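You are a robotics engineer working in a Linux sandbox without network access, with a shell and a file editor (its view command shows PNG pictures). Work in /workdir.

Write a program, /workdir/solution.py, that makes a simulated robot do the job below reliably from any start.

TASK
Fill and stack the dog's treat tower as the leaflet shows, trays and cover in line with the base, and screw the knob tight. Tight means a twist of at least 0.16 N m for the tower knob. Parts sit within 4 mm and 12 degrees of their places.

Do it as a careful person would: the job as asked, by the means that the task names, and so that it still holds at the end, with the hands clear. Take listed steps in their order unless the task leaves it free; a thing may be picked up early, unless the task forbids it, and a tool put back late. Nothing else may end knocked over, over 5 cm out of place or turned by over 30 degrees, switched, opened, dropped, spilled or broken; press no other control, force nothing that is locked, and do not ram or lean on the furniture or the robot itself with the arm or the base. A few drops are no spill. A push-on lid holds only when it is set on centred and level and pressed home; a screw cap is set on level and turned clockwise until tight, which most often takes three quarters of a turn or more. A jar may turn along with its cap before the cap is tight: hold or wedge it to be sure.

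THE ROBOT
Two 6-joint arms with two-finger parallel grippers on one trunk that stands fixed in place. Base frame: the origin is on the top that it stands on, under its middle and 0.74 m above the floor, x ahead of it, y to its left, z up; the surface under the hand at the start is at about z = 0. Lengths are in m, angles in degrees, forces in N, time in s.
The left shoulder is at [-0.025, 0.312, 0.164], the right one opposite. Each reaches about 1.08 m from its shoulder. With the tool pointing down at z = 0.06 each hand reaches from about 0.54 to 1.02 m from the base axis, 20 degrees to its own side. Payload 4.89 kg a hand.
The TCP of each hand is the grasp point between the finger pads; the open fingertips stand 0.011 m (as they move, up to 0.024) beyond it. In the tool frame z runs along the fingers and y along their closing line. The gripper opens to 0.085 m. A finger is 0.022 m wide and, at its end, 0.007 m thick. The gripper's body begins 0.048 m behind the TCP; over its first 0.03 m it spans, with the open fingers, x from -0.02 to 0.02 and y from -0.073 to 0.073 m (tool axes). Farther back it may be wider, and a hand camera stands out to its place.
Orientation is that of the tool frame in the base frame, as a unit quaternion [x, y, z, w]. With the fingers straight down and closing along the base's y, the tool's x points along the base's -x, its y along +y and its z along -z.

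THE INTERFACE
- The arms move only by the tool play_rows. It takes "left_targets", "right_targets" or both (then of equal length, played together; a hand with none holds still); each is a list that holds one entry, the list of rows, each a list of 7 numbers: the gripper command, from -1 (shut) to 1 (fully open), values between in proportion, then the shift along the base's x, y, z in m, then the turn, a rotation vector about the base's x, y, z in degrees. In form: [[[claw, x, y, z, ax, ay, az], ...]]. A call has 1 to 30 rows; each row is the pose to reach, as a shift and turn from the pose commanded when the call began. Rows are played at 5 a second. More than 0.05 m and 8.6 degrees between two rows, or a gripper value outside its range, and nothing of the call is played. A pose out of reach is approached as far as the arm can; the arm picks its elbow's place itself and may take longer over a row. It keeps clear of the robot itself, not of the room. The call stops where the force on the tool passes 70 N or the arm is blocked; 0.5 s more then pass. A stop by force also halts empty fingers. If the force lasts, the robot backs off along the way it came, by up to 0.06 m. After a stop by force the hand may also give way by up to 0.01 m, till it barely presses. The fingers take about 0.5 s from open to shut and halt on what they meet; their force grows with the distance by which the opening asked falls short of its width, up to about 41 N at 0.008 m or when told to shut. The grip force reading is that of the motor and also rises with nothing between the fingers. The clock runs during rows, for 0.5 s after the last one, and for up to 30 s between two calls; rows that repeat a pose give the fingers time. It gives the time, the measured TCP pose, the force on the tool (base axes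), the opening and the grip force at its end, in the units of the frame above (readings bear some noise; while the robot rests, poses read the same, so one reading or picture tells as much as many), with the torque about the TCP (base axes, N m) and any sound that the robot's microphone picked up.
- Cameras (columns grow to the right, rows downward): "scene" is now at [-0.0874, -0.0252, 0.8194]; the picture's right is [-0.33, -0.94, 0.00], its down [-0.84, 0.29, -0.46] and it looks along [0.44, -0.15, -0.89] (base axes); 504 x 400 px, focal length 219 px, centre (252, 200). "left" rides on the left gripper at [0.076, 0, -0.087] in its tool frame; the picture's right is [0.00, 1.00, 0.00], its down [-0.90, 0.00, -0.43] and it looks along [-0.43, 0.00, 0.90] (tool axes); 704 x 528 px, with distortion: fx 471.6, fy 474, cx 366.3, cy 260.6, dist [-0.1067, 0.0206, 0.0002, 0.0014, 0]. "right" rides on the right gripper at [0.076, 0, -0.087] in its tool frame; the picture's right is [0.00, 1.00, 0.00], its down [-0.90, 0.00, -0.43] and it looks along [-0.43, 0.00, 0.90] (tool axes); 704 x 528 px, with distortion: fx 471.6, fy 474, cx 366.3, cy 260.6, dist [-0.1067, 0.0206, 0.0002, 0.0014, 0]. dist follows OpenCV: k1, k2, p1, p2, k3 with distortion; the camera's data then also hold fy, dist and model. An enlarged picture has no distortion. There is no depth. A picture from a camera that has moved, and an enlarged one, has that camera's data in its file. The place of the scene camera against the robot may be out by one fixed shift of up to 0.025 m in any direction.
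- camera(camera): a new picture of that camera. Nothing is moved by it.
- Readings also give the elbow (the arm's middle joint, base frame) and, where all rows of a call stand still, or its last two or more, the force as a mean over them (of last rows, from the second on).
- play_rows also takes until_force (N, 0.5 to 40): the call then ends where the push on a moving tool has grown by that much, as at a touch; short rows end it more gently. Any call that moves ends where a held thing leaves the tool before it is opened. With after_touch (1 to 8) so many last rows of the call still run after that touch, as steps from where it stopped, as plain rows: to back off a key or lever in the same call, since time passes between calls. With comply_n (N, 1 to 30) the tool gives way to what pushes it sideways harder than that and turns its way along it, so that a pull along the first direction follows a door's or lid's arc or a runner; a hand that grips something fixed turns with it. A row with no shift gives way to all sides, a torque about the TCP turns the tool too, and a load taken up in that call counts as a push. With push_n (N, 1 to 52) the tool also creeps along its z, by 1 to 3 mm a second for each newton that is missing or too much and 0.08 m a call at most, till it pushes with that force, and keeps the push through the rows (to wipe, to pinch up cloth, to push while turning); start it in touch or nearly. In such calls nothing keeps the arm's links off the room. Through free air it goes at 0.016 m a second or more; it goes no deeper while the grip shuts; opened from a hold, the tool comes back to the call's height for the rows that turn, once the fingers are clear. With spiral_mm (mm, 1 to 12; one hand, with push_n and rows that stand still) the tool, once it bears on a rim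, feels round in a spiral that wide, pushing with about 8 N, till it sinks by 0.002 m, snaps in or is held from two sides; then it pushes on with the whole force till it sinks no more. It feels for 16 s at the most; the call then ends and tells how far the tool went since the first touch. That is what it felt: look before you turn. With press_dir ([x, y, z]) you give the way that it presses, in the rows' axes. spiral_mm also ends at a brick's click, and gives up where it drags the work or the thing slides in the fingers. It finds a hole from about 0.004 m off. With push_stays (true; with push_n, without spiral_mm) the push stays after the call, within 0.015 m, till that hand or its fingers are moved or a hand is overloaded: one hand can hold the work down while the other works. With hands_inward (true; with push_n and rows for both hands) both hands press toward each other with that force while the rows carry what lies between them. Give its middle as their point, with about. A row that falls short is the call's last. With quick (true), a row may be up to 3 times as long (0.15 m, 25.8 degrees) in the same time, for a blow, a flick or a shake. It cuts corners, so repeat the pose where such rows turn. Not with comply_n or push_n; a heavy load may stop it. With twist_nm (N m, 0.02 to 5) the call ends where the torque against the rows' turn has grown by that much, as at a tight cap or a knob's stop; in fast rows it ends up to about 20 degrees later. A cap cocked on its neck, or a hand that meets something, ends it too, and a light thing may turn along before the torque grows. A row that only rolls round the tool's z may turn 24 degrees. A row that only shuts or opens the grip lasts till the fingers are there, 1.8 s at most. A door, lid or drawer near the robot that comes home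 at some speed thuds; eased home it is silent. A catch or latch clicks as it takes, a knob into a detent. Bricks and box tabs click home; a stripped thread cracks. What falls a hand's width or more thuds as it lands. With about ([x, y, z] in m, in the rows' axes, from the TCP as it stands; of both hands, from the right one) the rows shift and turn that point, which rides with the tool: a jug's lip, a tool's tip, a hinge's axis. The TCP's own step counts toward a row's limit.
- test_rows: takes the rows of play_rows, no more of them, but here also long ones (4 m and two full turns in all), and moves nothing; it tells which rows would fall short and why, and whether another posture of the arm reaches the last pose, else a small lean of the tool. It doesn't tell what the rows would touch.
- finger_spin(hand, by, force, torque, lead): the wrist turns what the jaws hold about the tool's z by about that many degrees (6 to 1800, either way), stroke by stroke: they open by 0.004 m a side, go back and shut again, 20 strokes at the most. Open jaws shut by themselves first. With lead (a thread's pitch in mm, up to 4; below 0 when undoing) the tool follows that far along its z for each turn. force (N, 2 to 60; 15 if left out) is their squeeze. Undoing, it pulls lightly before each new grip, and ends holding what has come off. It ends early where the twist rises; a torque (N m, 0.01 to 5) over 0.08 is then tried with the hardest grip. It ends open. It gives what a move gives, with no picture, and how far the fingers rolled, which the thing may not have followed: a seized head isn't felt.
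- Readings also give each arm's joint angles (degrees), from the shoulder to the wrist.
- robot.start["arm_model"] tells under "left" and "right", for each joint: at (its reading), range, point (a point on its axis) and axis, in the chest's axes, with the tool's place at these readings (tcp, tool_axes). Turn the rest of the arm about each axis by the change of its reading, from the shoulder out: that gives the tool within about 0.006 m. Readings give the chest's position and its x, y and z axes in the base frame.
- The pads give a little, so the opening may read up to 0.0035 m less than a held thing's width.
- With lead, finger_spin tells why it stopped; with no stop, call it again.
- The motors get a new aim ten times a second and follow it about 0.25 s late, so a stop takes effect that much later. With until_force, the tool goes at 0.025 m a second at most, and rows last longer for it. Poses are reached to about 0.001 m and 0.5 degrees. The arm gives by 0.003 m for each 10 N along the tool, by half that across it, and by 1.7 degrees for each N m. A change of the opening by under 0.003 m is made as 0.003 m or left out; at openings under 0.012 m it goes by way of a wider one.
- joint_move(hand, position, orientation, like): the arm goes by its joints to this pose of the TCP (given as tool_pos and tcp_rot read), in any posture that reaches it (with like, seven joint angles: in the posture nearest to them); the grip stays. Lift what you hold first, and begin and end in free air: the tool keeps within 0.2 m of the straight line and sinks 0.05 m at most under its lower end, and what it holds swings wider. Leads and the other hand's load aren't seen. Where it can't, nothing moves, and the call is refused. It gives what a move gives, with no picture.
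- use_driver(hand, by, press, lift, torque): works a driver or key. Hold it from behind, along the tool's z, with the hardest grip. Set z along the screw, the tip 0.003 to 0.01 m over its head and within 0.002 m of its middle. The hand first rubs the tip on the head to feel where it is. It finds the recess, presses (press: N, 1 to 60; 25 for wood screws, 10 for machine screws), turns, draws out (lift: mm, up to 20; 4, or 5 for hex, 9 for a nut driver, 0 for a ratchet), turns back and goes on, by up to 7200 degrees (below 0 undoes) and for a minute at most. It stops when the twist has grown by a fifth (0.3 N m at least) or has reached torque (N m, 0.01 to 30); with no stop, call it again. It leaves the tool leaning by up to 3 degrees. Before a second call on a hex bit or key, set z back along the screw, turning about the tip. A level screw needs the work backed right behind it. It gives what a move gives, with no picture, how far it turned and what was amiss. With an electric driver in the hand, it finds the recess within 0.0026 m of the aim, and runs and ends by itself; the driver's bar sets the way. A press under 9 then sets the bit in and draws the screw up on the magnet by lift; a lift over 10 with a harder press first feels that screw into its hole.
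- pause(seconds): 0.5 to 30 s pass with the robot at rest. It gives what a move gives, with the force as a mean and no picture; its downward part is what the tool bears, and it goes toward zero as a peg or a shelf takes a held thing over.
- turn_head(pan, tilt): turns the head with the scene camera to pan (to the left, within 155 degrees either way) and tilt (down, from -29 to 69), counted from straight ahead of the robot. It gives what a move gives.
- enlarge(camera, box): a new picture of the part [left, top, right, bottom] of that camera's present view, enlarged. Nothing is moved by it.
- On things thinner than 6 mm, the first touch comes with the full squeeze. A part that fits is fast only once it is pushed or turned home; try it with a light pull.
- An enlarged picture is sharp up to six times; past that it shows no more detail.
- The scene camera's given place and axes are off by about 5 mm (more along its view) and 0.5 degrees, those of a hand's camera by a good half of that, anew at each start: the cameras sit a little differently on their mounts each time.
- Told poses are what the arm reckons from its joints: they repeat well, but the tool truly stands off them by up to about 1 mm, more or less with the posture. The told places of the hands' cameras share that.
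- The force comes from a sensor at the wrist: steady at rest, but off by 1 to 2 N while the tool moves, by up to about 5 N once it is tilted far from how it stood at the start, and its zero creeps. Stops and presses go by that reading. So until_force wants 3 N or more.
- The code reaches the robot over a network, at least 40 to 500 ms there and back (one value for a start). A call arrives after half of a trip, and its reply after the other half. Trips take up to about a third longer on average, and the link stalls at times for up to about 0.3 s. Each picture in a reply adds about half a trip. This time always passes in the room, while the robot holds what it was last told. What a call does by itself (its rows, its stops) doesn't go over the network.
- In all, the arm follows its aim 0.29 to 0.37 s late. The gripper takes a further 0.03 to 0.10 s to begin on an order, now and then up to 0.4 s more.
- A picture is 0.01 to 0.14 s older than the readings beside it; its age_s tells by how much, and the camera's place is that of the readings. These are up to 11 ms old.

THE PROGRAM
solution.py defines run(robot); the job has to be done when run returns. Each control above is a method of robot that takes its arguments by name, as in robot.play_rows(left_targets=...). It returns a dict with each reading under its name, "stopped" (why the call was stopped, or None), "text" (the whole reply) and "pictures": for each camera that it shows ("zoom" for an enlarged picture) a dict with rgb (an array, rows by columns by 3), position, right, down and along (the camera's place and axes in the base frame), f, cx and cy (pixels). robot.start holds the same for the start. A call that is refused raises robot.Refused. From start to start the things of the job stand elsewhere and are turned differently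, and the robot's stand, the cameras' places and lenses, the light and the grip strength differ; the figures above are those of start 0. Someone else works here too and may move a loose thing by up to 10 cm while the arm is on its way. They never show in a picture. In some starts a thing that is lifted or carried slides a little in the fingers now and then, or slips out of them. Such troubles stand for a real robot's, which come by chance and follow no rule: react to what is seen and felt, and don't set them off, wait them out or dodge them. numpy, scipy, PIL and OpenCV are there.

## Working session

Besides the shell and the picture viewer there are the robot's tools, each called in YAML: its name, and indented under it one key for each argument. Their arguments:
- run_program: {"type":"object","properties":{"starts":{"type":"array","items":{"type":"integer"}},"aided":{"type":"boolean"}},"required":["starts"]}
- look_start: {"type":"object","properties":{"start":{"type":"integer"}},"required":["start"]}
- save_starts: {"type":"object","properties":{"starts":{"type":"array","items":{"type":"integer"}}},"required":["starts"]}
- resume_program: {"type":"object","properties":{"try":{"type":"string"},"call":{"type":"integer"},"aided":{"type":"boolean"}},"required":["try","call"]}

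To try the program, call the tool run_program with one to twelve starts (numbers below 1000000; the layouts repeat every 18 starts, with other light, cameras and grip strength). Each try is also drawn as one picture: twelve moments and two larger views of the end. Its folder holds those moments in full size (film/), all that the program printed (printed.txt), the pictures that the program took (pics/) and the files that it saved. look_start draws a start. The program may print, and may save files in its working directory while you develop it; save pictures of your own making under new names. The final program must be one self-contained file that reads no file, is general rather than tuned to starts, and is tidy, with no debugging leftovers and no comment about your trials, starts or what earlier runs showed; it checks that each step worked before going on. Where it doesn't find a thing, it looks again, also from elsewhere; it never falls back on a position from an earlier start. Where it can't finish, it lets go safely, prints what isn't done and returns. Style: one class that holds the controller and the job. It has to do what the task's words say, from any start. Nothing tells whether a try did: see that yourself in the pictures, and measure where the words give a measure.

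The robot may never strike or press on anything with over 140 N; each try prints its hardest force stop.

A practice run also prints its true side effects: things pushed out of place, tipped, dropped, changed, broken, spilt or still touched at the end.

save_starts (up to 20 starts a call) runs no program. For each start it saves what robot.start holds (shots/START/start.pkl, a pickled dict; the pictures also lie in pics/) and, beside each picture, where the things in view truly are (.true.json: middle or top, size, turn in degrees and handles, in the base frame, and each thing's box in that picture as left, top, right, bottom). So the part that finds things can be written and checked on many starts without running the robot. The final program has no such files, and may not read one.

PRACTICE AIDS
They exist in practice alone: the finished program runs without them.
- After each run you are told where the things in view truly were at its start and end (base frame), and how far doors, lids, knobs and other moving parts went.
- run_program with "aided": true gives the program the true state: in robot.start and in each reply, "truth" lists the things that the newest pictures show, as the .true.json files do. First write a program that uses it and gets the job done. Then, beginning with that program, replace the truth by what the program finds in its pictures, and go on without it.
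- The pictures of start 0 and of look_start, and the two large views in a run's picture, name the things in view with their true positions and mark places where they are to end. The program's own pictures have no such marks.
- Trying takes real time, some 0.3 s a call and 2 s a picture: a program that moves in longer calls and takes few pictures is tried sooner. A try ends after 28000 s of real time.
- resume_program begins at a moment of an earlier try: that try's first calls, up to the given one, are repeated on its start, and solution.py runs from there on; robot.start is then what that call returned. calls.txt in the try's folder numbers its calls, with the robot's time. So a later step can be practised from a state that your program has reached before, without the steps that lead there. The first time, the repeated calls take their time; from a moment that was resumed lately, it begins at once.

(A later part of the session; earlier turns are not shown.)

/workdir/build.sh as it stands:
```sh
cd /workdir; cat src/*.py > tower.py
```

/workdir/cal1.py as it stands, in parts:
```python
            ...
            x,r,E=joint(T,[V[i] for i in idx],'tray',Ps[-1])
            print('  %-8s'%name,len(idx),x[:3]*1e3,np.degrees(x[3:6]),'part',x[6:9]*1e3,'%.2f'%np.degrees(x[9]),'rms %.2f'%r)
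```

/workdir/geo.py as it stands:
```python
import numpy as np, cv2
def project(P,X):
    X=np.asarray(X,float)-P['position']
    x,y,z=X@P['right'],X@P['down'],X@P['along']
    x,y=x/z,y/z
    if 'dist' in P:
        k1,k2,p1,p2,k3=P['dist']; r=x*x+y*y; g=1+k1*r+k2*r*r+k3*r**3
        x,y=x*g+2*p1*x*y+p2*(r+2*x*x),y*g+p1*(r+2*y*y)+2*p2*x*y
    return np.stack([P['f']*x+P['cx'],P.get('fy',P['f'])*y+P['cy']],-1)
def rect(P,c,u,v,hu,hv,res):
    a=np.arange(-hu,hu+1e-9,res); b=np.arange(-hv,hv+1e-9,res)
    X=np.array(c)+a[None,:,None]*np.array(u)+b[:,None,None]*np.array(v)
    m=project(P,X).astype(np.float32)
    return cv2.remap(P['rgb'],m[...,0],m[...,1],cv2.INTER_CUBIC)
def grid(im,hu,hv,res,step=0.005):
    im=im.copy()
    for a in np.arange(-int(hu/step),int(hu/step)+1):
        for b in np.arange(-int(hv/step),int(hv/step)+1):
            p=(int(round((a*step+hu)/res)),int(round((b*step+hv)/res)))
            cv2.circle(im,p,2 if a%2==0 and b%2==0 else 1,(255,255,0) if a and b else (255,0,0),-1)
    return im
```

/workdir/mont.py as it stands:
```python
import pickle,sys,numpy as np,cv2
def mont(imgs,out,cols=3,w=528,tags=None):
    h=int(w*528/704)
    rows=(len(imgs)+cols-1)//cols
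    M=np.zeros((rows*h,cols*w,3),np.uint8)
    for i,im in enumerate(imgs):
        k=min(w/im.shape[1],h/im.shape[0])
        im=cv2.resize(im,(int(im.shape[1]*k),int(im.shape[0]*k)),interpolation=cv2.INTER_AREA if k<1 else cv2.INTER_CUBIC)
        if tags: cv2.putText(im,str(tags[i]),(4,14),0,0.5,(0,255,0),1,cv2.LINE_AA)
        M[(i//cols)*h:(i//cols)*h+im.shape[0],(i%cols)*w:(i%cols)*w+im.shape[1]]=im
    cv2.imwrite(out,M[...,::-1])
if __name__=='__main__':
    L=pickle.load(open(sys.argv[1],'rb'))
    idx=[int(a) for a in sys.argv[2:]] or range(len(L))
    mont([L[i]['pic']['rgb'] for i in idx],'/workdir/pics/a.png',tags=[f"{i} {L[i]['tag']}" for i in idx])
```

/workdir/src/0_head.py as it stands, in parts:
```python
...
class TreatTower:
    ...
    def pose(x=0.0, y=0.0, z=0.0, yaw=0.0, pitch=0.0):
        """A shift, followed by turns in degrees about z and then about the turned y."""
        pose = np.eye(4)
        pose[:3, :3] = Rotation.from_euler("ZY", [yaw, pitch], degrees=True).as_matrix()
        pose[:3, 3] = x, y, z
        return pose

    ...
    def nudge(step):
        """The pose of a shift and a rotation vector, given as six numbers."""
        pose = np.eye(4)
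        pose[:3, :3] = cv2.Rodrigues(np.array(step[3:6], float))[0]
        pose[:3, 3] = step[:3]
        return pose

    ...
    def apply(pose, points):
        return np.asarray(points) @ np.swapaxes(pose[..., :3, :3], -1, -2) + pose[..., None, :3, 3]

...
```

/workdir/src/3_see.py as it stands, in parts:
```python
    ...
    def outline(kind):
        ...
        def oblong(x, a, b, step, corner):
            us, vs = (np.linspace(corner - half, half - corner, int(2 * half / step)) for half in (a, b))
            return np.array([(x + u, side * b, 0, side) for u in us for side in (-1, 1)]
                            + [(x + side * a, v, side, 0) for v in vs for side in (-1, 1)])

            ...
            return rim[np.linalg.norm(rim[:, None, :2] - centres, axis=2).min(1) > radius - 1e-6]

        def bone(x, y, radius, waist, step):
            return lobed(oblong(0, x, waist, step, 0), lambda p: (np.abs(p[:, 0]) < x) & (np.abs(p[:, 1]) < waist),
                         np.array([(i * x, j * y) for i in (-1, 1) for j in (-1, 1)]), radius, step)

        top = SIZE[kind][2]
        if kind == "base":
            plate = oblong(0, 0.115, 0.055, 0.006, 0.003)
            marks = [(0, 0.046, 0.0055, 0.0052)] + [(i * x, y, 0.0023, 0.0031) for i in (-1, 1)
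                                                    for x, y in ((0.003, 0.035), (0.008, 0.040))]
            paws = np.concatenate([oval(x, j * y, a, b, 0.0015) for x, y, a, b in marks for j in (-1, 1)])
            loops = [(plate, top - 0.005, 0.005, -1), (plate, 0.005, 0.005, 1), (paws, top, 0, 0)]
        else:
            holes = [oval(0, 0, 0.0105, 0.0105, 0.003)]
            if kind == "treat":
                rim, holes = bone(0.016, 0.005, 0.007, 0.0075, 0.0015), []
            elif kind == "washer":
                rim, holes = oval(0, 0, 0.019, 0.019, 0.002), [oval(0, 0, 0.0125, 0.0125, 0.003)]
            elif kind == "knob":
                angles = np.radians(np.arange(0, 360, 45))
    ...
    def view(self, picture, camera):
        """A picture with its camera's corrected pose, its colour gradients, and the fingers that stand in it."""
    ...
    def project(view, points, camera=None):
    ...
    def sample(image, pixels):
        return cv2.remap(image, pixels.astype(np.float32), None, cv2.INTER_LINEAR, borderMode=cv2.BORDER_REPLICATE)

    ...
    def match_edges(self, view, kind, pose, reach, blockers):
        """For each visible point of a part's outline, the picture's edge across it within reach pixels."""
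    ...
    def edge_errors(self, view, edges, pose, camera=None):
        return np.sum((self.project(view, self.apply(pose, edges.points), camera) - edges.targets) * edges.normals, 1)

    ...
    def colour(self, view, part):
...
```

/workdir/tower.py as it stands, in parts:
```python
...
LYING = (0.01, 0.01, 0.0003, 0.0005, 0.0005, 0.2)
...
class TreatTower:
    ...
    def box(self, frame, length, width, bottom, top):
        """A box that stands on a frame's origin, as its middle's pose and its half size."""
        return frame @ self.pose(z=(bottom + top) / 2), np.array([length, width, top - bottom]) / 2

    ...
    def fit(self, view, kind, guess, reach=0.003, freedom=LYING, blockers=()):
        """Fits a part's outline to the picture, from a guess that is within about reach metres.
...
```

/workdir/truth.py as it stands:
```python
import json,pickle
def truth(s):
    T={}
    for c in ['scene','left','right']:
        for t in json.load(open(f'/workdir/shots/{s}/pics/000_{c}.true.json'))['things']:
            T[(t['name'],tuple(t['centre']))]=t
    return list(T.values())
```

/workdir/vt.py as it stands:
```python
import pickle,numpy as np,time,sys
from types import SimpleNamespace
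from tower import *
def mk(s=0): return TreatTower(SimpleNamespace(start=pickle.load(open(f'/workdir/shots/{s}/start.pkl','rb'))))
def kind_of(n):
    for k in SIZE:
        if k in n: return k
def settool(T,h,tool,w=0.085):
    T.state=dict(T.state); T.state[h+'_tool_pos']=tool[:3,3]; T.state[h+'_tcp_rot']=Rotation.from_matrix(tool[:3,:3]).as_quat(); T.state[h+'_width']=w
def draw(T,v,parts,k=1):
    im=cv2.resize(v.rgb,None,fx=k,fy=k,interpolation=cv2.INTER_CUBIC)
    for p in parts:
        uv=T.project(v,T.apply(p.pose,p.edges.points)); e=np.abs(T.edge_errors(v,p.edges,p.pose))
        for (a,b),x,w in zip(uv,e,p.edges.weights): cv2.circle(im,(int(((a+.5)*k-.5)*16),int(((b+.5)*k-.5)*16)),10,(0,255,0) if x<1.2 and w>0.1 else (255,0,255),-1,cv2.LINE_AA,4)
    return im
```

```bash
cd /workdir && cat > t3.py <<'E'
from vt import *
np.set_printoptions(precision=3,suppress=True,linewidth=170)
R=pickle.load(open('/tmp/R.pkl','rb'))
bad=[r for r in R if r[2] and 'joint 6' not in r[3]]
print(np.histogram([r[1] for r in bad],[-2,-.5,-.04,-.03,-.02,-.01,0,.01,.02,1]))
for r in sorted(bad,key=lambda r:-r[1])[:22]: print(r[0],'%.3f'%r[1],r[3][-9:],r[4],'roll %.0f head %.0f'%(r[5].roll[0],r[5].heading[0]),r[6][:3,3])
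E
python3 t3.py
```

```text
(array([ 0,  5,  7, 50, 12,  8, 11,  4,  4]), array([-2.  , -0.5 , -0.04, -0.03, -0.02, -0.01,  0.  ,  0.01,  0.02,  1.  ]))
left 0.076 (1 is at  [ -71.419    0.91     0.142 -123.928   24.838    3.76 ] roll 134 head -59 [ 0.35  -0.443  0.142]
left 0.052 the robot [ 23.581   0.249   0.151 159.254  45.745  -4.634] roll -107 head 71 [0.288 0.519 0.151]
right 0.036 the robot [119.111   0.203   0.054  74.563   7.16   24.097] roll -83 head 108 [-0.039 -0.243  0.054]
right 0.032 the robot [98.465  0.224  0.068 97.725  1.388 -5.503] roll -138 head 58 [ 0.027 -0.198  0.068]
left 0.019 the robot [ -50.326    0.239    0.069 -147.196  -19.824   12.882] roll 157 head -41 [0.213 0.236 0.069]
right 0.015 the robot [ 91.441   0.349   0.185 104.845  13.945 -12.362] roll -128 head 68 [ 0.051 -0.071  0.185]
right 0.011 the robot [ -19.717    0.243    0.21  -158.928   -9.902   16.996] roll 98 head -80 [ 0.289 -0.502  0.21 ]
right 0.010 the robot [   5.168    0.226    0.266 -186.831  -22.32     4.434] roll 122 head -57 [ 0.286 -0.4    0.266]
right 0.009 the robot [-82.266   0.211   0.124  53.386 -20.668   6.543] roll -81 head -108 [ 0.088 -0.629  0.124]
left 0.007 the robot [-62.589   0.279   0.126 122.247 -21.904   7.984] roll -85 head -23 [0.189 0.172 0.126]
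right 0.006 the robot [ 111.884    0.271    0.153 -148.942   23.027   20.212] roll 108 head 68 [-0.041 -0.168  0.153]
right 0.005 the robot [86.44   0.236  0.062 14.887  2.623 -7.19 ] roll -59 head 42 [ 0.075 -0.185  0.062]
left 0.004 the robot [-46.242   0.211   0.084 -75.76    4.582  -1.125] roll 120 head -2 [0.206 0.267 0.084]
right 0.003 the robot [117.002   0.234   0.099  38.065  15.616 -12.274] roll -92 head 65 [-0.046 -0.212  0.099]
right 0.002 the robot [  2.698   0.207   0.244  33.95   16.404 -26.877] roll -119 head -78 [ 0.266 -0.41   0.244]
left 0.002 the robot [-48.186   0.244   0.087 181.092  -7.781  10.434] roll -149 head -16 [0.222 0.238 0.087]
right 0.002 the robot [-63.036   0.205   0.089  11.018   9.588   0.881] roll -59 head -111 [ 0.153 -0.602  0.089]
right 0.001 the robot [ 68.916   0.304   0.053  29.186   2.881 -20.989] roll -75 head 22 [ 0.169 -0.136  0.053]
left 0.000 the robot [ -94.782    0.393    0.238 -105.873  -12.295  -11.332] roll 127 head -74 [0.027 0.029 0.238]
left -0.002 the robot [-57.101   0.305   0.122 158.568 -12.652  23.173] roll -123 head -19 [0.226 0.164 0.122]
right -0.004 the robot [-84.368   0.237   0.145 109.893 -17.928   9.642] roll -164 head -140 [ 0.083 -0.656  0.145]
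left -0.005 the robot [-79.133   0.364   0.033 158.857  -7.871  22.65 ] roll -130 head -48 [0.129 0.062 0.033]
```

```bash
cd /workdir && cat > cal2.py <<'E'
from vt import *
from mont import mont
np.set_printoptions(precision=2,suppress=True,linewidth=160)
ref={(7,'right'):[-1.8,-0.1,-1.55,-.18,-.26,-.36],(11,'right'):[-1.8,-4.4,4.1,-.25,-.07,-.17],(11,'left'):[2.0,-.3,-3.1,.06,0.02,-.2]}
def joint(T,views,kind,P0,which,zp=1.0):
    E=[]
    for v in views:
        v.pose=v.told
        post=[T.box(P0,0.026,0.026,0.025,0.16)]
        p=T.fit(v,kind,P0,0.008,(0.01,0.01,0.01,0.02,0.02,0.1),post)
        p=T.fit(v,kind,p.pose,0.002,(0.01,0.01,0.01,0.02,0.02,0.1),post)
        E.append(p.edges)
    W=[np.sqrt(e.weights*e.main)*(np.abs(e.points[:,2]-0.024)<1e-6 if which=='paws' else 1) for e in E]
    def res(x):
        r=[T.edge_errors(v,e,P0@T.nudge([*x[6:9],0,0,x[9]]),v.told@T.nudge(x[:6]))*w for v,e,w in zip(views,E,W)]
        return np.concatenate(r+[x[:3]/0.004*2,x[3:6]/0.007*2,[x[8]/zp*2]])
    s=least_squares(res,np.zeros(10),loss='soft_l1',f_scale=0.4,x_scale=0.001)
    return s.x,np.sqrt(np.sum(s.fun**2)/sum((w>0).sum() for w in W)),E
if __name__=='__main__':
  for s in (7,11):
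    L=pickle.load(open(f'runs/010_start{s}/log.pkl','rb')); T=mk(s)
    for h in ('right','left'):
        V=[];K=[];Ps=[]
        for e in L:
            if e['hand']!=h: continue
            T.state=e['state']; V.append(T.view(e['pic'],h)); K.append(e['key'])
            t=[t for t in e['truth'] if e['tag'] in t['name']][0]; Ps.append(T.pose(*t['centre'][:2],0,t['yaw']))
        print(s,h,len(V),ref.get((s,h)))
        for which in ('paws','all'):
          for name,sel in (('all',lambda k:True),('high',lambda k:k[0]>0.15),('low',lambda k:k[0]<0.1),('-30,flat',lambda k:k[1] in(0,-30))):
            idx=[i for i in range(len(V)) if sel(K[i])]
            x,r,E=joint(T,[V[i] for i in idx],'base',Ps[-1],which)
            print('  %-4s %-8s'%(which,name),len(idx),x[:3]*1e3,np.degrees(x[3:6]),'part',x[6:9]*1e3,'%.2f'%np.degrees(x[9]),'rms %.2f'%r)
E
python3 cal2.py; python3 mont.py runs/010_start7/log.pkl 0 1 4 5 8 9 12 13 14
```

```text
7 right 15 [-1.8, -0.1, -1.55, -0.18, -0.26, -0.36]
  paws all      15 [-1.82 -0.71 -3.95] [-0.32 -0.24 -0.29] part [-0.14  1.34  1.33] 0.33 rms 0.73
  paws high     7 [-0.69  1.46 -6.97] [-0.04 -0.51 -0.01] part [-0.17  1.3   0.55] 0.01 rms 0.32
  paws low      8 [-1.84 -2.65 -3.94] [ 0.06 -0.26 -0.35] part [-0.13  1.37 -2.61] 0.42 rms 0.33
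  paws -30,flat 8 [-2.69  3.16 -9.42] [-0.01 -0.06 -0.44] part [-0.13  1.37  4.9 ] 0.58 rms 0.38
  all  all      15 [-2.01 -1.4  -5.08] [-0.46 -0.21 -0.29] part [-0.18  1.49  1.13] 0.38 rms 0.97
  all  high     7 [-1.94  0.57 -4.02] [-0.09 -0.16 -0.55] part [-0.23  1.5   0.11] 0.65 rms 0.75
  all  low      8 [-1.5  -4.17 -3.52] [-0.18 -0.35 -0.33] part [-0.16  1.46 -3.41] 0.33 rms 0.78
  all  -30,flat 8 [-3.39  1.04 -8.07] [-0.3   0.1  -0.58] part [-0.16  1.48  3.54] 0.80 rms 0.78
7 left 14 None
  paws all      14 [ 0.42 -2.91 -4.86] [-0.37 -0.   -0.04] part [-0.74 -0.61  1.97] 0.53 rms 0.69
  paws high     7 [ 1.92 -0.08 -7.51] [ 0.07 -0.32  0.01] part [-0.8  -0.6   0.77] 0.46 rms 0.32
  paws low      7 [ 0.38 -4.66 -4.83] [-0.09  0.03  0.03] part [-0.76 -0.64 -1.32] 0.35 rms 0.41
  paws -30,flat 7 [ -0.1    2.98 -11.4 ] [ 0.22  0.09 -0.08] part [-0.78 -0.58  6.81] 0.66 rms 0.49
  all  all      14 [-0.07 -4.07 -5.43] [-0.58  0.1  -0.12] part [-0.7  -0.6   1.48] 0.66 rms 0.92
  all  high     7 [ 0.8  -1.7  -5.11] [-0.14 -0.18  0.5 ] part [-0.76 -0.54  0.34] -0.06 rms 0.62
  all  low      7 [-0.22 -6.53 -3.82] [-0.44  0.18  0.02] part [-0.75 -0.65 -2.21] 0.54 rms 0.86
  all  -30,flat 7 [ 1.43 -2.33 -7.33] [-0.46 -0.22  0.16] part [-0.79 -0.54  3.04] 0.25 rms 0.76
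11 right 12 [-1.8, -4.4, 4.1, -0.25, -0.07, -0.17]
  paws all      12 [-2.56 -3.94  1.15] [-0.25  0.12 -0.27] part [-0.04 -0.15  1.81] 0.20 rms 1.16
  paws high     6 [-2.08 -2.11 -1.33] [ 0.04 -0.04  0.01] part [-0.09 -0.26  0.1 ] -0.07 rms 0.23
  paws low      6 [-4.35 -3.63  1.16] [0.26 0.79 0.09] part [ 0.09  0.45 -0.18] -0.73 rms 1.28
  paws -30,flat 7 [-1.95  2.59 -6.67] [ 0.38 -0.03 -0.12] part [-0.12 -0.24  7.59] 0.05 rms 0.84
  all  all      12 [-2.58 -5.84  0.52] [-0.6   0.14 -0.34] part [-0.07 -0.24  1.02] 0.33 rms 1.25
  all  high     6 [-2.44 -5.22  0.54] [-0.48 -0.04  0.56] part [-0.09 -0.22 -0.18] -0.62 rms 0.77
  all  low      6 [-3.01 -9.15  2.89] [-0.54  0.21 -0.31] part [ 0.05 -0.51 -3.21] 0.33 rms 1.54
  all  -30,flat 7 [-0.81 -3.89 -2.12] [-0.49 -0.24  0.01] part [-0.11 -0.28  3.15] -0.16 rms 1.01
11 left 12 [2.0, -0.3, -3.1, 0.06, 0.02, -0.2]
  paws all      12 [ 3.33 -1.59 -5.89] [-0.24 -0.23 -0.22] part [0.9  1.13 1.36] -0.12 rms 0.67
  paws high     7 [ 1.98  0.29 -8.59] [ 0.01  0.01 -0.01] part [0.86 1.09 0.3 ] -0.25 rms 0.28
  paws low      5 [ 2.94 -2.57 -5.84] [ 0.25 -0.08 -0.12] part [ 0.84  1.19 -2.  ] -0.34 rms 0.29
  paws -30,flat 6 [  2.6    4.18 -12.2 ] [ 0.35 -0.04 -0.4 ] part [0.88 1.16 5.98] 0.12 rms 0.41
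  all  all      12 [ 2.73 -2.71 -6.28] [-0.43 -0.1  -0.33] part [0.86 1.16 0.78] 0.01 rms 1.08
  all  high     7 [ 2.77 -0.94 -5.79] [-0.1  -0.12 -0.27] part [ 0.82  1.14 -0.15] -0.01 rms 1.09
  all  low      5 [ 3.3  -4.61 -5.09] [-0.19 -0.18 -0.18] part [ 1.01  1.23 -2.63] -0.26 rms 0.73
  all  -30,flat 6 [ 2.43  0.32 -9.53] [-0.16 -0.01 -0.47] part [0.91 1.2  3.42] 0.16 rms 1.23
```

View /workdir/pics/a.png

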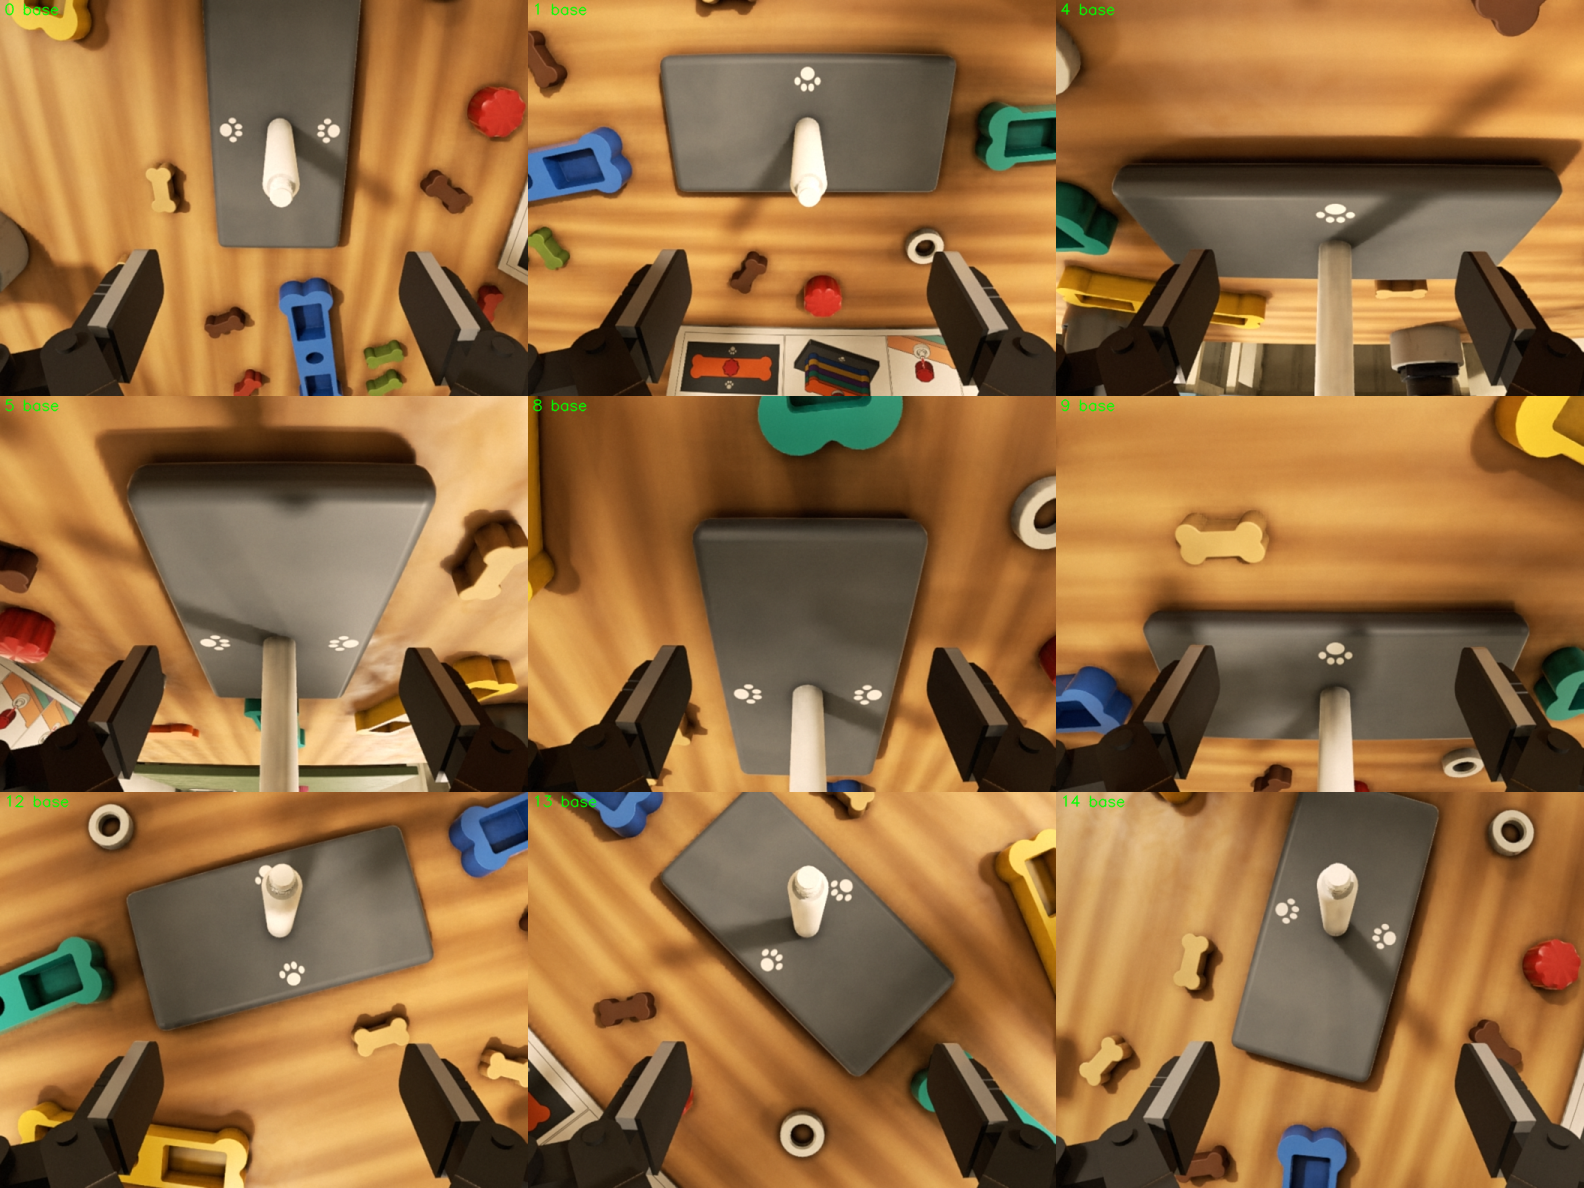

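```bash
cd /workdir && cat > cal3.py <<'E'
from cal2 import *
# refit base model with cameras fixed at tray calibration
D=[]
for (s,h),m in ref.items():
    L=pickle.load(open(f'runs/010_start{s}/log.pkl','rb')); T=mk(s)
    T.mount[h]=np.r_[np.array(m[:3])/1e3,np.radians(m[3:])]
    g=[]
    for e in L:
        if e['hand']!=h: continue
        T.state=e['state']; v=T.view(e['pic'],h)
        t=[t for t in e['truth'] if 'base' in t['name']][0]; P0=T.pose(*t['centre'][:2],0,t['yaw'])
        post=[T.box(P0,0.026,0.026,0.025,0.16)]
        p=T.fit(v,'base',P0,0.003,(0.01,0.01,0.003,0.001,0.001,0.1),post)
        ed=T.match_edges(v,'base',p.pose,3,post)
        g.append((v,ed))
    D.append((P0,g))
marks=np.array([(0,0.046),(0.003,0.035),(0.008,0.040)])
def model(pts,x):
    p=pts.copy(); paw=np.abs(p[:,2]-0.024)<1e-7
    sg=np.sign(p[:,:2]+1e-12); a=np.abs(p[:,:2])
    k=np.argmin(np.linalg.norm((a[:,None]-marks)/np.array([(0.0055,0.0052),(0.0023,0.0031),(0.0023,0.0031)]),axis=2),1)
    c=marks[k]; new=c+x[:6].reshape(3,2)[k]*np.array([(0,1),(1,1),(1,1)])[k]+(a-c)*(1+x[6:12].reshape(3,2)[k]*300)
    p[paw,:2]=(new*sg)[paw]; p[paw,2]+=x[12]
    o=~paw; ends=o&(a[:,0]>0.1135)&(a[:,1]<0.0535); sides=o&~ends
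    p[ends,0]+=sg[ends,0]*x[13]; p[sides,1]+=sg[sides,1]*x[14]; p[o,2]+=x[15]
    return p
def res(x):
    r=[]
    for i,(P0,g) in enumerate(D):
        y=x[16+4*i:20+4*i]; P=P0@T.nudge([y[0],y[1],y[2],0,0,y[3]])
        for v,e in g:
            r.append(np.sum((T.project(v,T.apply(P,model(e.points,x)))-e.targets)*e.normals,1)*np.sqrt(e.weights*e.main))
        r.append([y[2]*1e5])
    return np.concatenate(r+[x[:16]*100])
s=least_squares(res,np.zeros(28),loss='soft_l1',f_scale=0.4,x_scale=0.001)
x=s.x*1e3
print('centres',marks*1e3+x[:6].reshape(3,2)); print('size gain',1+x[6:12].reshape(3,2)*0.3); print('z',x[12],'ends',x[13],'sides',x[14],'z',x[15]); print(x[16:].reshape(3,4)); print(np.median(np.abs(s.fun)),np.median(np.abs(res(0*x))))
E
python3 cal3.py
```

```text
centres [[ 0.   45.  ]
 [ 2.94 34.4 ]
 [ 7.95 39.27]]
size gain [[0.98 0.97]
 [0.97 0.97]
 [1.02 0.96]]
z 0.7703291224755032 ends -0.5414075680997769 sides -0.4004067948328868 z -0.8722218534221865
[[-0.18  1.45  0.07  7.31]
 [-0.14 -0.37 -0.05  1.83]
 [ 0.84  1.03 -0.   -0.05]]
0.23175088368328436 1.2136662687694209
```

```bash
cd /workdir && python3 - <<'E'
s=open('src/3_see.py').read()
s=s.replace("oblong(0, 0.115, 0.055, 0.006, 0.003)","oblong(0, 0.1145, 0.0546, 0.006, 0.003)")
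s=s.replace("""[(0, 0.046, 0.0055, 0.0052)] + [(i * x, y, 0.0023, 0.0031) for i in (-1, 1)
                                                    for x, y in ((0.003, 0.035), (0.008, 0.040))]""","""[(0, 0.045, 0.0054, 0.005)] + [(i * x, y, 0.0023, 0.003) for i in (-1, 1)
                                                   for x, y in ((0.003, 0.0344), (0.008, 0.0393))]""")
s=s.replace("(plate, top - 0.005, 0.005, -1), (plate, 0.005, 0.005, 1), (paws, top, 0, 0)","(plate, top - 0.006, 0.005, -1), (plate, 0.006, 0.005, 1), (paws, top + 0.0007, 0, 0)")
open('src/3_see.py','w').write(s)
E
sh build.sh; sed -i 's/e.points\[:,2\]-0.024)/e.points[:,2]-0.0247)/' cal2.py; python3 cal2.py | grep -v paws; python3 - <<'E'
import pickle
L=pickle.load(open('/workdir/runs/006_start11/log.pkl','rb'))
print([(i,e['tag'],e['hand']) for i,e in enumerate(L)])
E
```

```text
7 right 15 [-1.8, -0.1, -1.55, -0.18, -0.26, -0.36]
  all  all      15 [-1.91  0.26 -1.29] [-0.07 -0.22 -0.3 ] part [-0.18  1.45 -0.01] 0.37 rms 0.55
  all  high     7 [-1.92 -0.05 -0.79] [-0.11 -0.14 -0.67] part [-0.22  1.45 -0.14] 0.77 rms 0.57
  all  low      8 [-1.75  0.43 -1.66] [ 0.01 -0.28 -0.37] part [-0.16  1.5  -0.06] 0.40 rms 0.45
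  all  -30,flat 8 [-2.73  0.65 -1.66] [-0.03 -0.04 -0.49] part [-0.17  1.48  0.34] 0.64 rms 0.61
7 left 14 None
  all  all      14 [ 0.38 -2.14 -2.35] [-0.15 -0.01 -0.07] part [-0.74 -0.6   0.43] 0.56 rms 0.55
  all  high     7 [ 0.97 -1.84 -1.58] [-0.06 -0.14 -0.01] part [-0.74 -0.54 -0.11] 0.46 rms 0.43
  all  low      7 [ 0.17 -1.05 -3.29] [-0.01  0.05 -0.04] part [-0.72 -0.66  1.32] 0.54 rms 0.58
  all  -30,flat 7 [ 0.71 -0.38 -3.19] [ 0.06 -0.09  0.01] part [-0.74 -0.56  1.74] 0.45 rms 0.44
11 right 12 [-1.8, -4.4, 4.1, -0.25, -0.07, -0.17]
  all  all      12 [-2.16 -3.55  3.36] [-0.13  0.06 -0.3 ] part [-0.18 -0.22  0.62] 0.21 rms 0.84
  all  high     6 [-1.42 -4.24  3.34] [-0.26 -0.16  0.1 ] part [-0.16 -0.12  0.3 ] -0.26 rms 1.02
  all  low      6 [-2.5  -3.43  3.39] [-0.03  0.1  -0.34] part [-0.22 -0.43  0.34] 0.31 rms 0.41
  all  -30,flat 7 [-1.88 -2.88  2.73] [-0.07 -0.02 -0.21] part [-0.16 -0.25  1.22] 0.12 rms 0.68
11 left 12 [2.0, -0.3, -3.1, 0.06, 0.02, -0.2]
  all  all      12 [ 2.67 -0.5  -2.71] [ 0.07 -0.09 -0.31] part [ 0.82  1.09 -0.27] 0.01 rms 0.45
  all  high     7 [ 2.48 -0.91 -2.39] [ 0.   -0.07 -0.24] part [ 0.81  1.11 -0.58] -0.03 rms 0.43
  all  low      5 [ 2.88  0.64 -3.64] [ 0.21 -0.1  -0.21] part [0.85 1.12 0.6 ] -0.17 rms 0.40
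  all  -30,flat 6 [ 2.35  0.36 -3.61] [ 0.14  0.01 -0.45] part [0.86 1.13 0.6 ] 0.17 rms 0.49
[(0, 'teal', 'left'), (1, 'tealz', 'left'), (2, 'teal side', 'left'), (3, 'beige', 'left'), (4, 'beigez', 'left'), (5, 'cover', 'left'), (6, 'knob', 'right'), (7, 'knobz', 'right'), (8, 'knob side', 'right'), (9, 'knob sidez', 'right'), (10, 'washer', 'right'), (11, 'washerz', 'right'), (12, 'post top', 'right'), (13, 'post topz', 'right'), (14, 'post side', 'right'), (15, 'post sidez', 'right')]
```

```bash
cd /workdir && cat > m1.py <<'E'
from cal2 import *
from geo import rect,grid
L=pickle.load(open('runs/006_start11/log.pkl','rb')); T=mk(11)
for h in SIDE: m=ref[11,h]; T.mount[h]=np.r_[np.array(m[:3])/1e3,np.radians(m[3:])]
ims=[];tags=[]
for i,name,z in ((7,'knob',0.0245),(7,'knob',0.028),(9,'knob',None),(11,'washer',0.01),(4,'beige',0.016),(15,'post',None)):
    e=L[i]; T.state=e['state']; v=T.view(e['pic'],e['hand'])
    if z is None: ims.append(v.rgb); tags.append(name); continue
    c=v.pose[:3,3]+v.pose[:3,2]*0.15
    t=min([t for t in e['truth'] if name in t['name']],key=lambda t:np.linalg.norm(np.array(t['centre'])-c)); P=T.pose(*t['centre'][:2],z,t['yaw'])
    xs=np.arange(-0.03,0.03001,0.0001)
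    pl=np.stack(np.broadcast_arrays(xs,xs[:,None],0),-1)
    im=T.sample(v.rgb,T.project(v,T.apply(P,pl.reshape(-1,3)).reshape(pl.shape)))
    ims.append(grid(im,0.03,0.03,0.0001)); tags.append(f'{name} {z}')
mont(ims,'pics/a.png',3,640,tags)
E
python3 m1.py
```

```text
(no output)
```

View /workdir/pics/a.png

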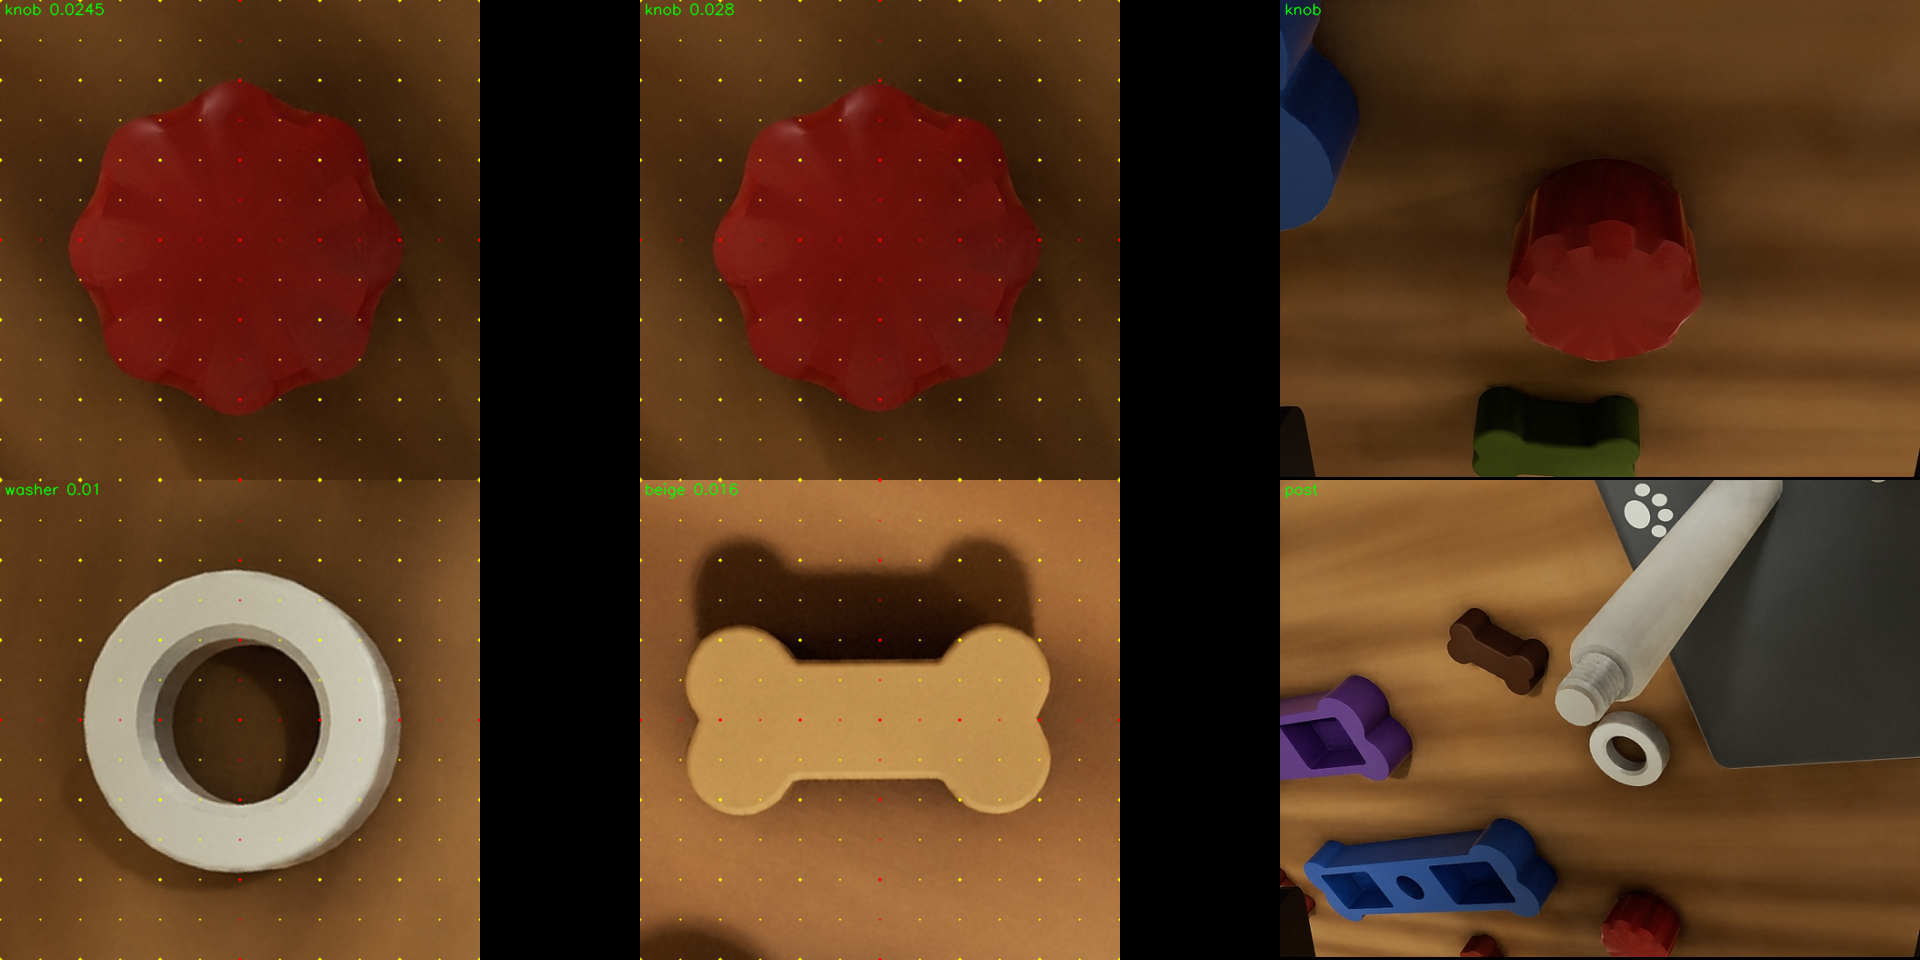

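```bash
cd /workdir
python3 - <<'E'
import pickle,cv2
L=pickle.load(open('/workdir/runs/008_start0/log.pkl','rb'))
from mont import mont
mont([L[14]['pic']['rgb'],L[1]['pic']['rgb']],'/workdir/pics/a.png',2,900)
E
ls runs runs/00[1-5]*/pics | head -60
```

```text
runs:
002_start1
003_start11
004_start11
005_start11
006_start11
007_start11
008_start0
008_start5
008_start9
009_start11
009_start7
010_start11
010_start7

runs/002_start1/pics:
000_left.json
000_left.png
000_right.json
000_right.png
000_scene.json
000_scene.png

runs/003_start11/pics:
000_left.json
000_left.png
000_right.json
000_right.png
000_scene.json
000_scene.png
002_scene.json
002_scene.png

runs/004_start11/pics:
000_left.json
000_left.png
000_right.json
000_right.png
000_scene.json
000_scene.png
002_zoom.json
002_zoom.png
003_zoom.json
003_zoom.png
004_zoom.json
004_zoom.png
005_zoom.json
005_zoom.png
006_zoom.json
006_zoom.png
007_zoom.json
007_zoom.png

runs/005_start11/pics:
000_left.json
000_left.png
000_right.json
000_right.png
000_scene.json
000_scene.png
```

View /workdir/pics/a.png

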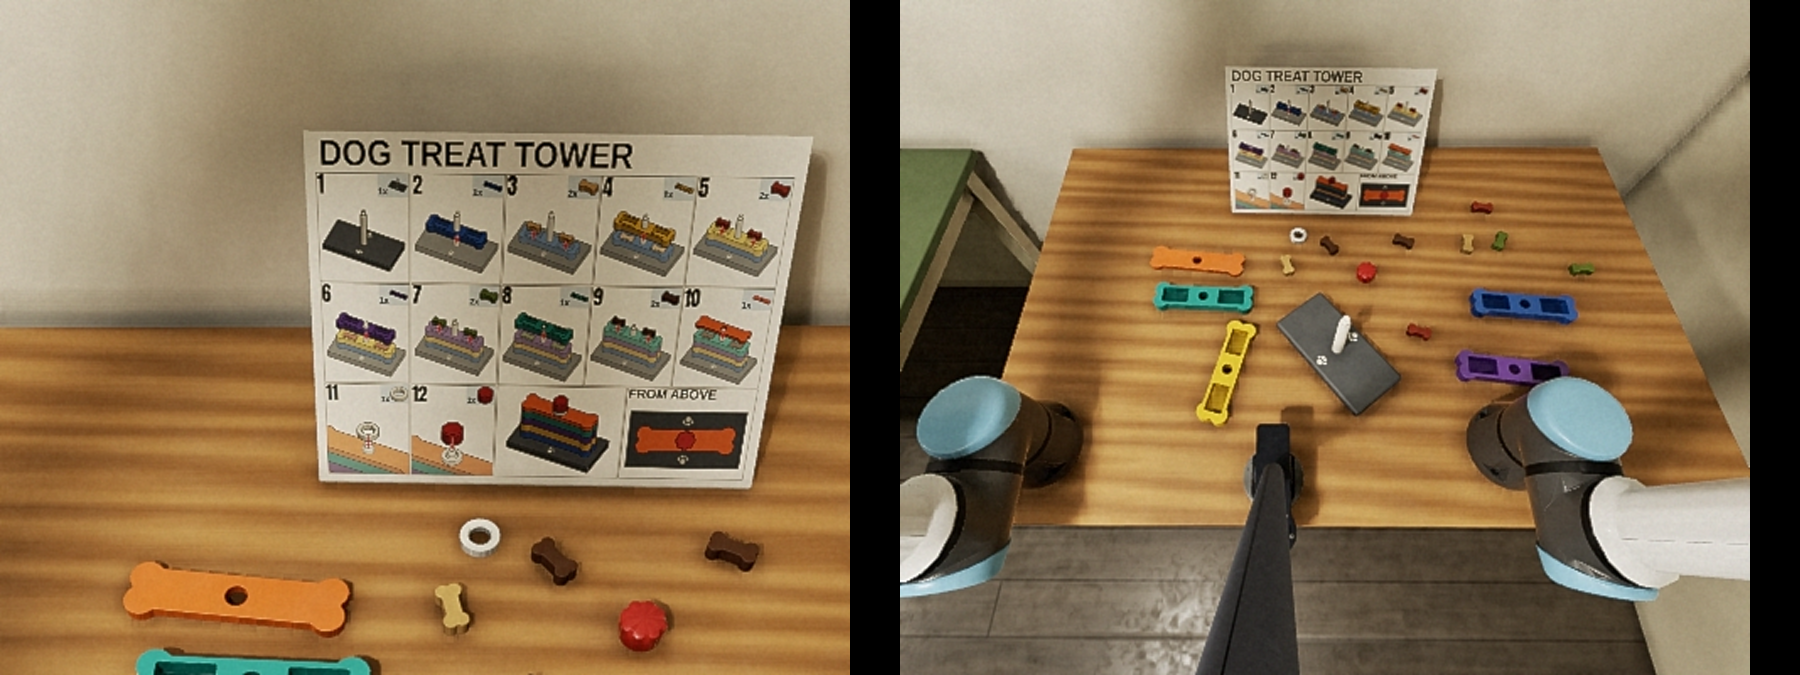

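```bash
cd /workdir && cat > col1.py <<'E'
from vt import *
from truth import truth
import collections,json
np.set_printoptions(precision=2,suppress=True,linewidth=160)
C=collections.defaultdict(list); W=[]
for s in range(18):
    T=mk(s); st=T.state
    lf=[t for t in truth(s) if 'leaf' in t['name'] or 'manual' in t['name'] or 'instr' in t['name']]
    if s<18: print(s,[(t['centre'],t['yaw']) for t in lf],end='; ')
    for c in ('scene','left','right'):
        v=T.view(st['pictures'][c],c)
        for t in json.load(open(f'shots/{s}/pics/000_{c}.true.json'))['things']:
            k=kind_of(t['name'])
            if k in(None,'leaflet'): continue
            P=T.pose(*t['centre'][:2],0,t['yaw'])
            try: p=T.fit(v,k,P,0.012,LYING)
            except Exception as e: continue
            if p is None or p.score<0.6 or p.share<0.7: continue
            col=T.colour(v,p)
            if col is not None: C[t['name']].append((c,col))
print()
for n,L in C.items():
    A=np.log(np.array([c for _,c in L])+8); f=np.c_[A[:,1]-A[:,0],A[:,2]-A[:,0],A.max(1)]
    print('%-20s'%n,len(L),'med',np.median(f,0),'lo',np.percentile(f,3,axis=0),'hi',np.percentile(f,97,axis=0), np.median([c for _,c in L],0))
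E
python3 col1.py
```

```text
0 [([0.683, -0.11, 0.133], -91.0)]; 1 [([0.609, 0.0, 0.133], -90.0)]; 2 []; 3 [([0.647, -0.027, 0.133], -88.0)]; 4 []; 5 []; 6 []; 7 []; 8 [([0.659, -0.151, 0.133], -94.0)]; 9 [([0.637, 0.138, 0.133], -100.0)]; 10 [([0.673, -0.175, 0.133], -92.0)]; 11 []; 12 []; 13 []; 14 [([0.678, -0.113, 0.133], -86.0)]; 15 []; 16 []; 17 []; 
beige bone treat     27 med [-0.24 -0.77  5.21] lo [-0.36 -1.03  4.59] hi [-0.14 -0.55  5.42] [176.  133.5  76. ]
red bone treat       30 med [-0.85 -1.3   4.84] lo [-1.   -1.59  4.57] hi [-0.69 -1.1   5.18] [118.    43.5   26.75]
brown bone treat     44 med [-0.5  -1.05  4.34] lo [-0.61 -1.48  4.02] hi [-0.38 -0.76  4.72] [68.5  38.75 18.  ]
thick washer         16 med [-0.06 -0.15  5.28] lo [-0.15 -0.34  5.03] hi [-0.   -0.04  5.48] [187.5  177.25 160.75]
tower knob           10 med [-1.29 -1.53  5.11] lo [-1.39 -1.68  4.83] hi [-1.2  -1.46  5.24] [157.25  35.75  25.75]
blue swing tray      9 med [0.43 0.94 4.98] lo [0.32 0.79 4.88] hi [0.5  1.04 5.13] [ 54.5  87.  137.5]
green bone treat     29 med [ 0.1  -0.76  4.72] lo [-0.16 -1.    4.36] hi [ 0.2  -0.57  4.99] [ 90. 104.  38.]
yellow swing tray    10 med [-0.17 -1.26  5.13] lo [-0.27 -1.5   4.87] hi [-0.   -0.79  5.4 ] [161.   146.5   47.25]
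teal swing tray      6 med [0.87 0.76 4.83] lo [0.39 0.3  4.76] hi [0.96 0.89 5.17] [ 42.5 117.5 106.5]
orange tower cover   11 med [-0.58 -1.41  5.35] lo [-0.77 -1.58  5.1 ] hi [-0.45 -1.2   5.52] [203. 108.  44.]
purple swing tray    4 med [-0.39  0.2   4.82] lo [-0.44  0.16  4.71] hi [-0.18  0.33  5.01] [ 97.25  65.5  116.25]
tower base           1 med [-0.01 -0.05  4.58] lo [-0.01 -0.05  4.58] hi [-0.01 -0.05  4.58] [89.5 88.5 85. ]
```

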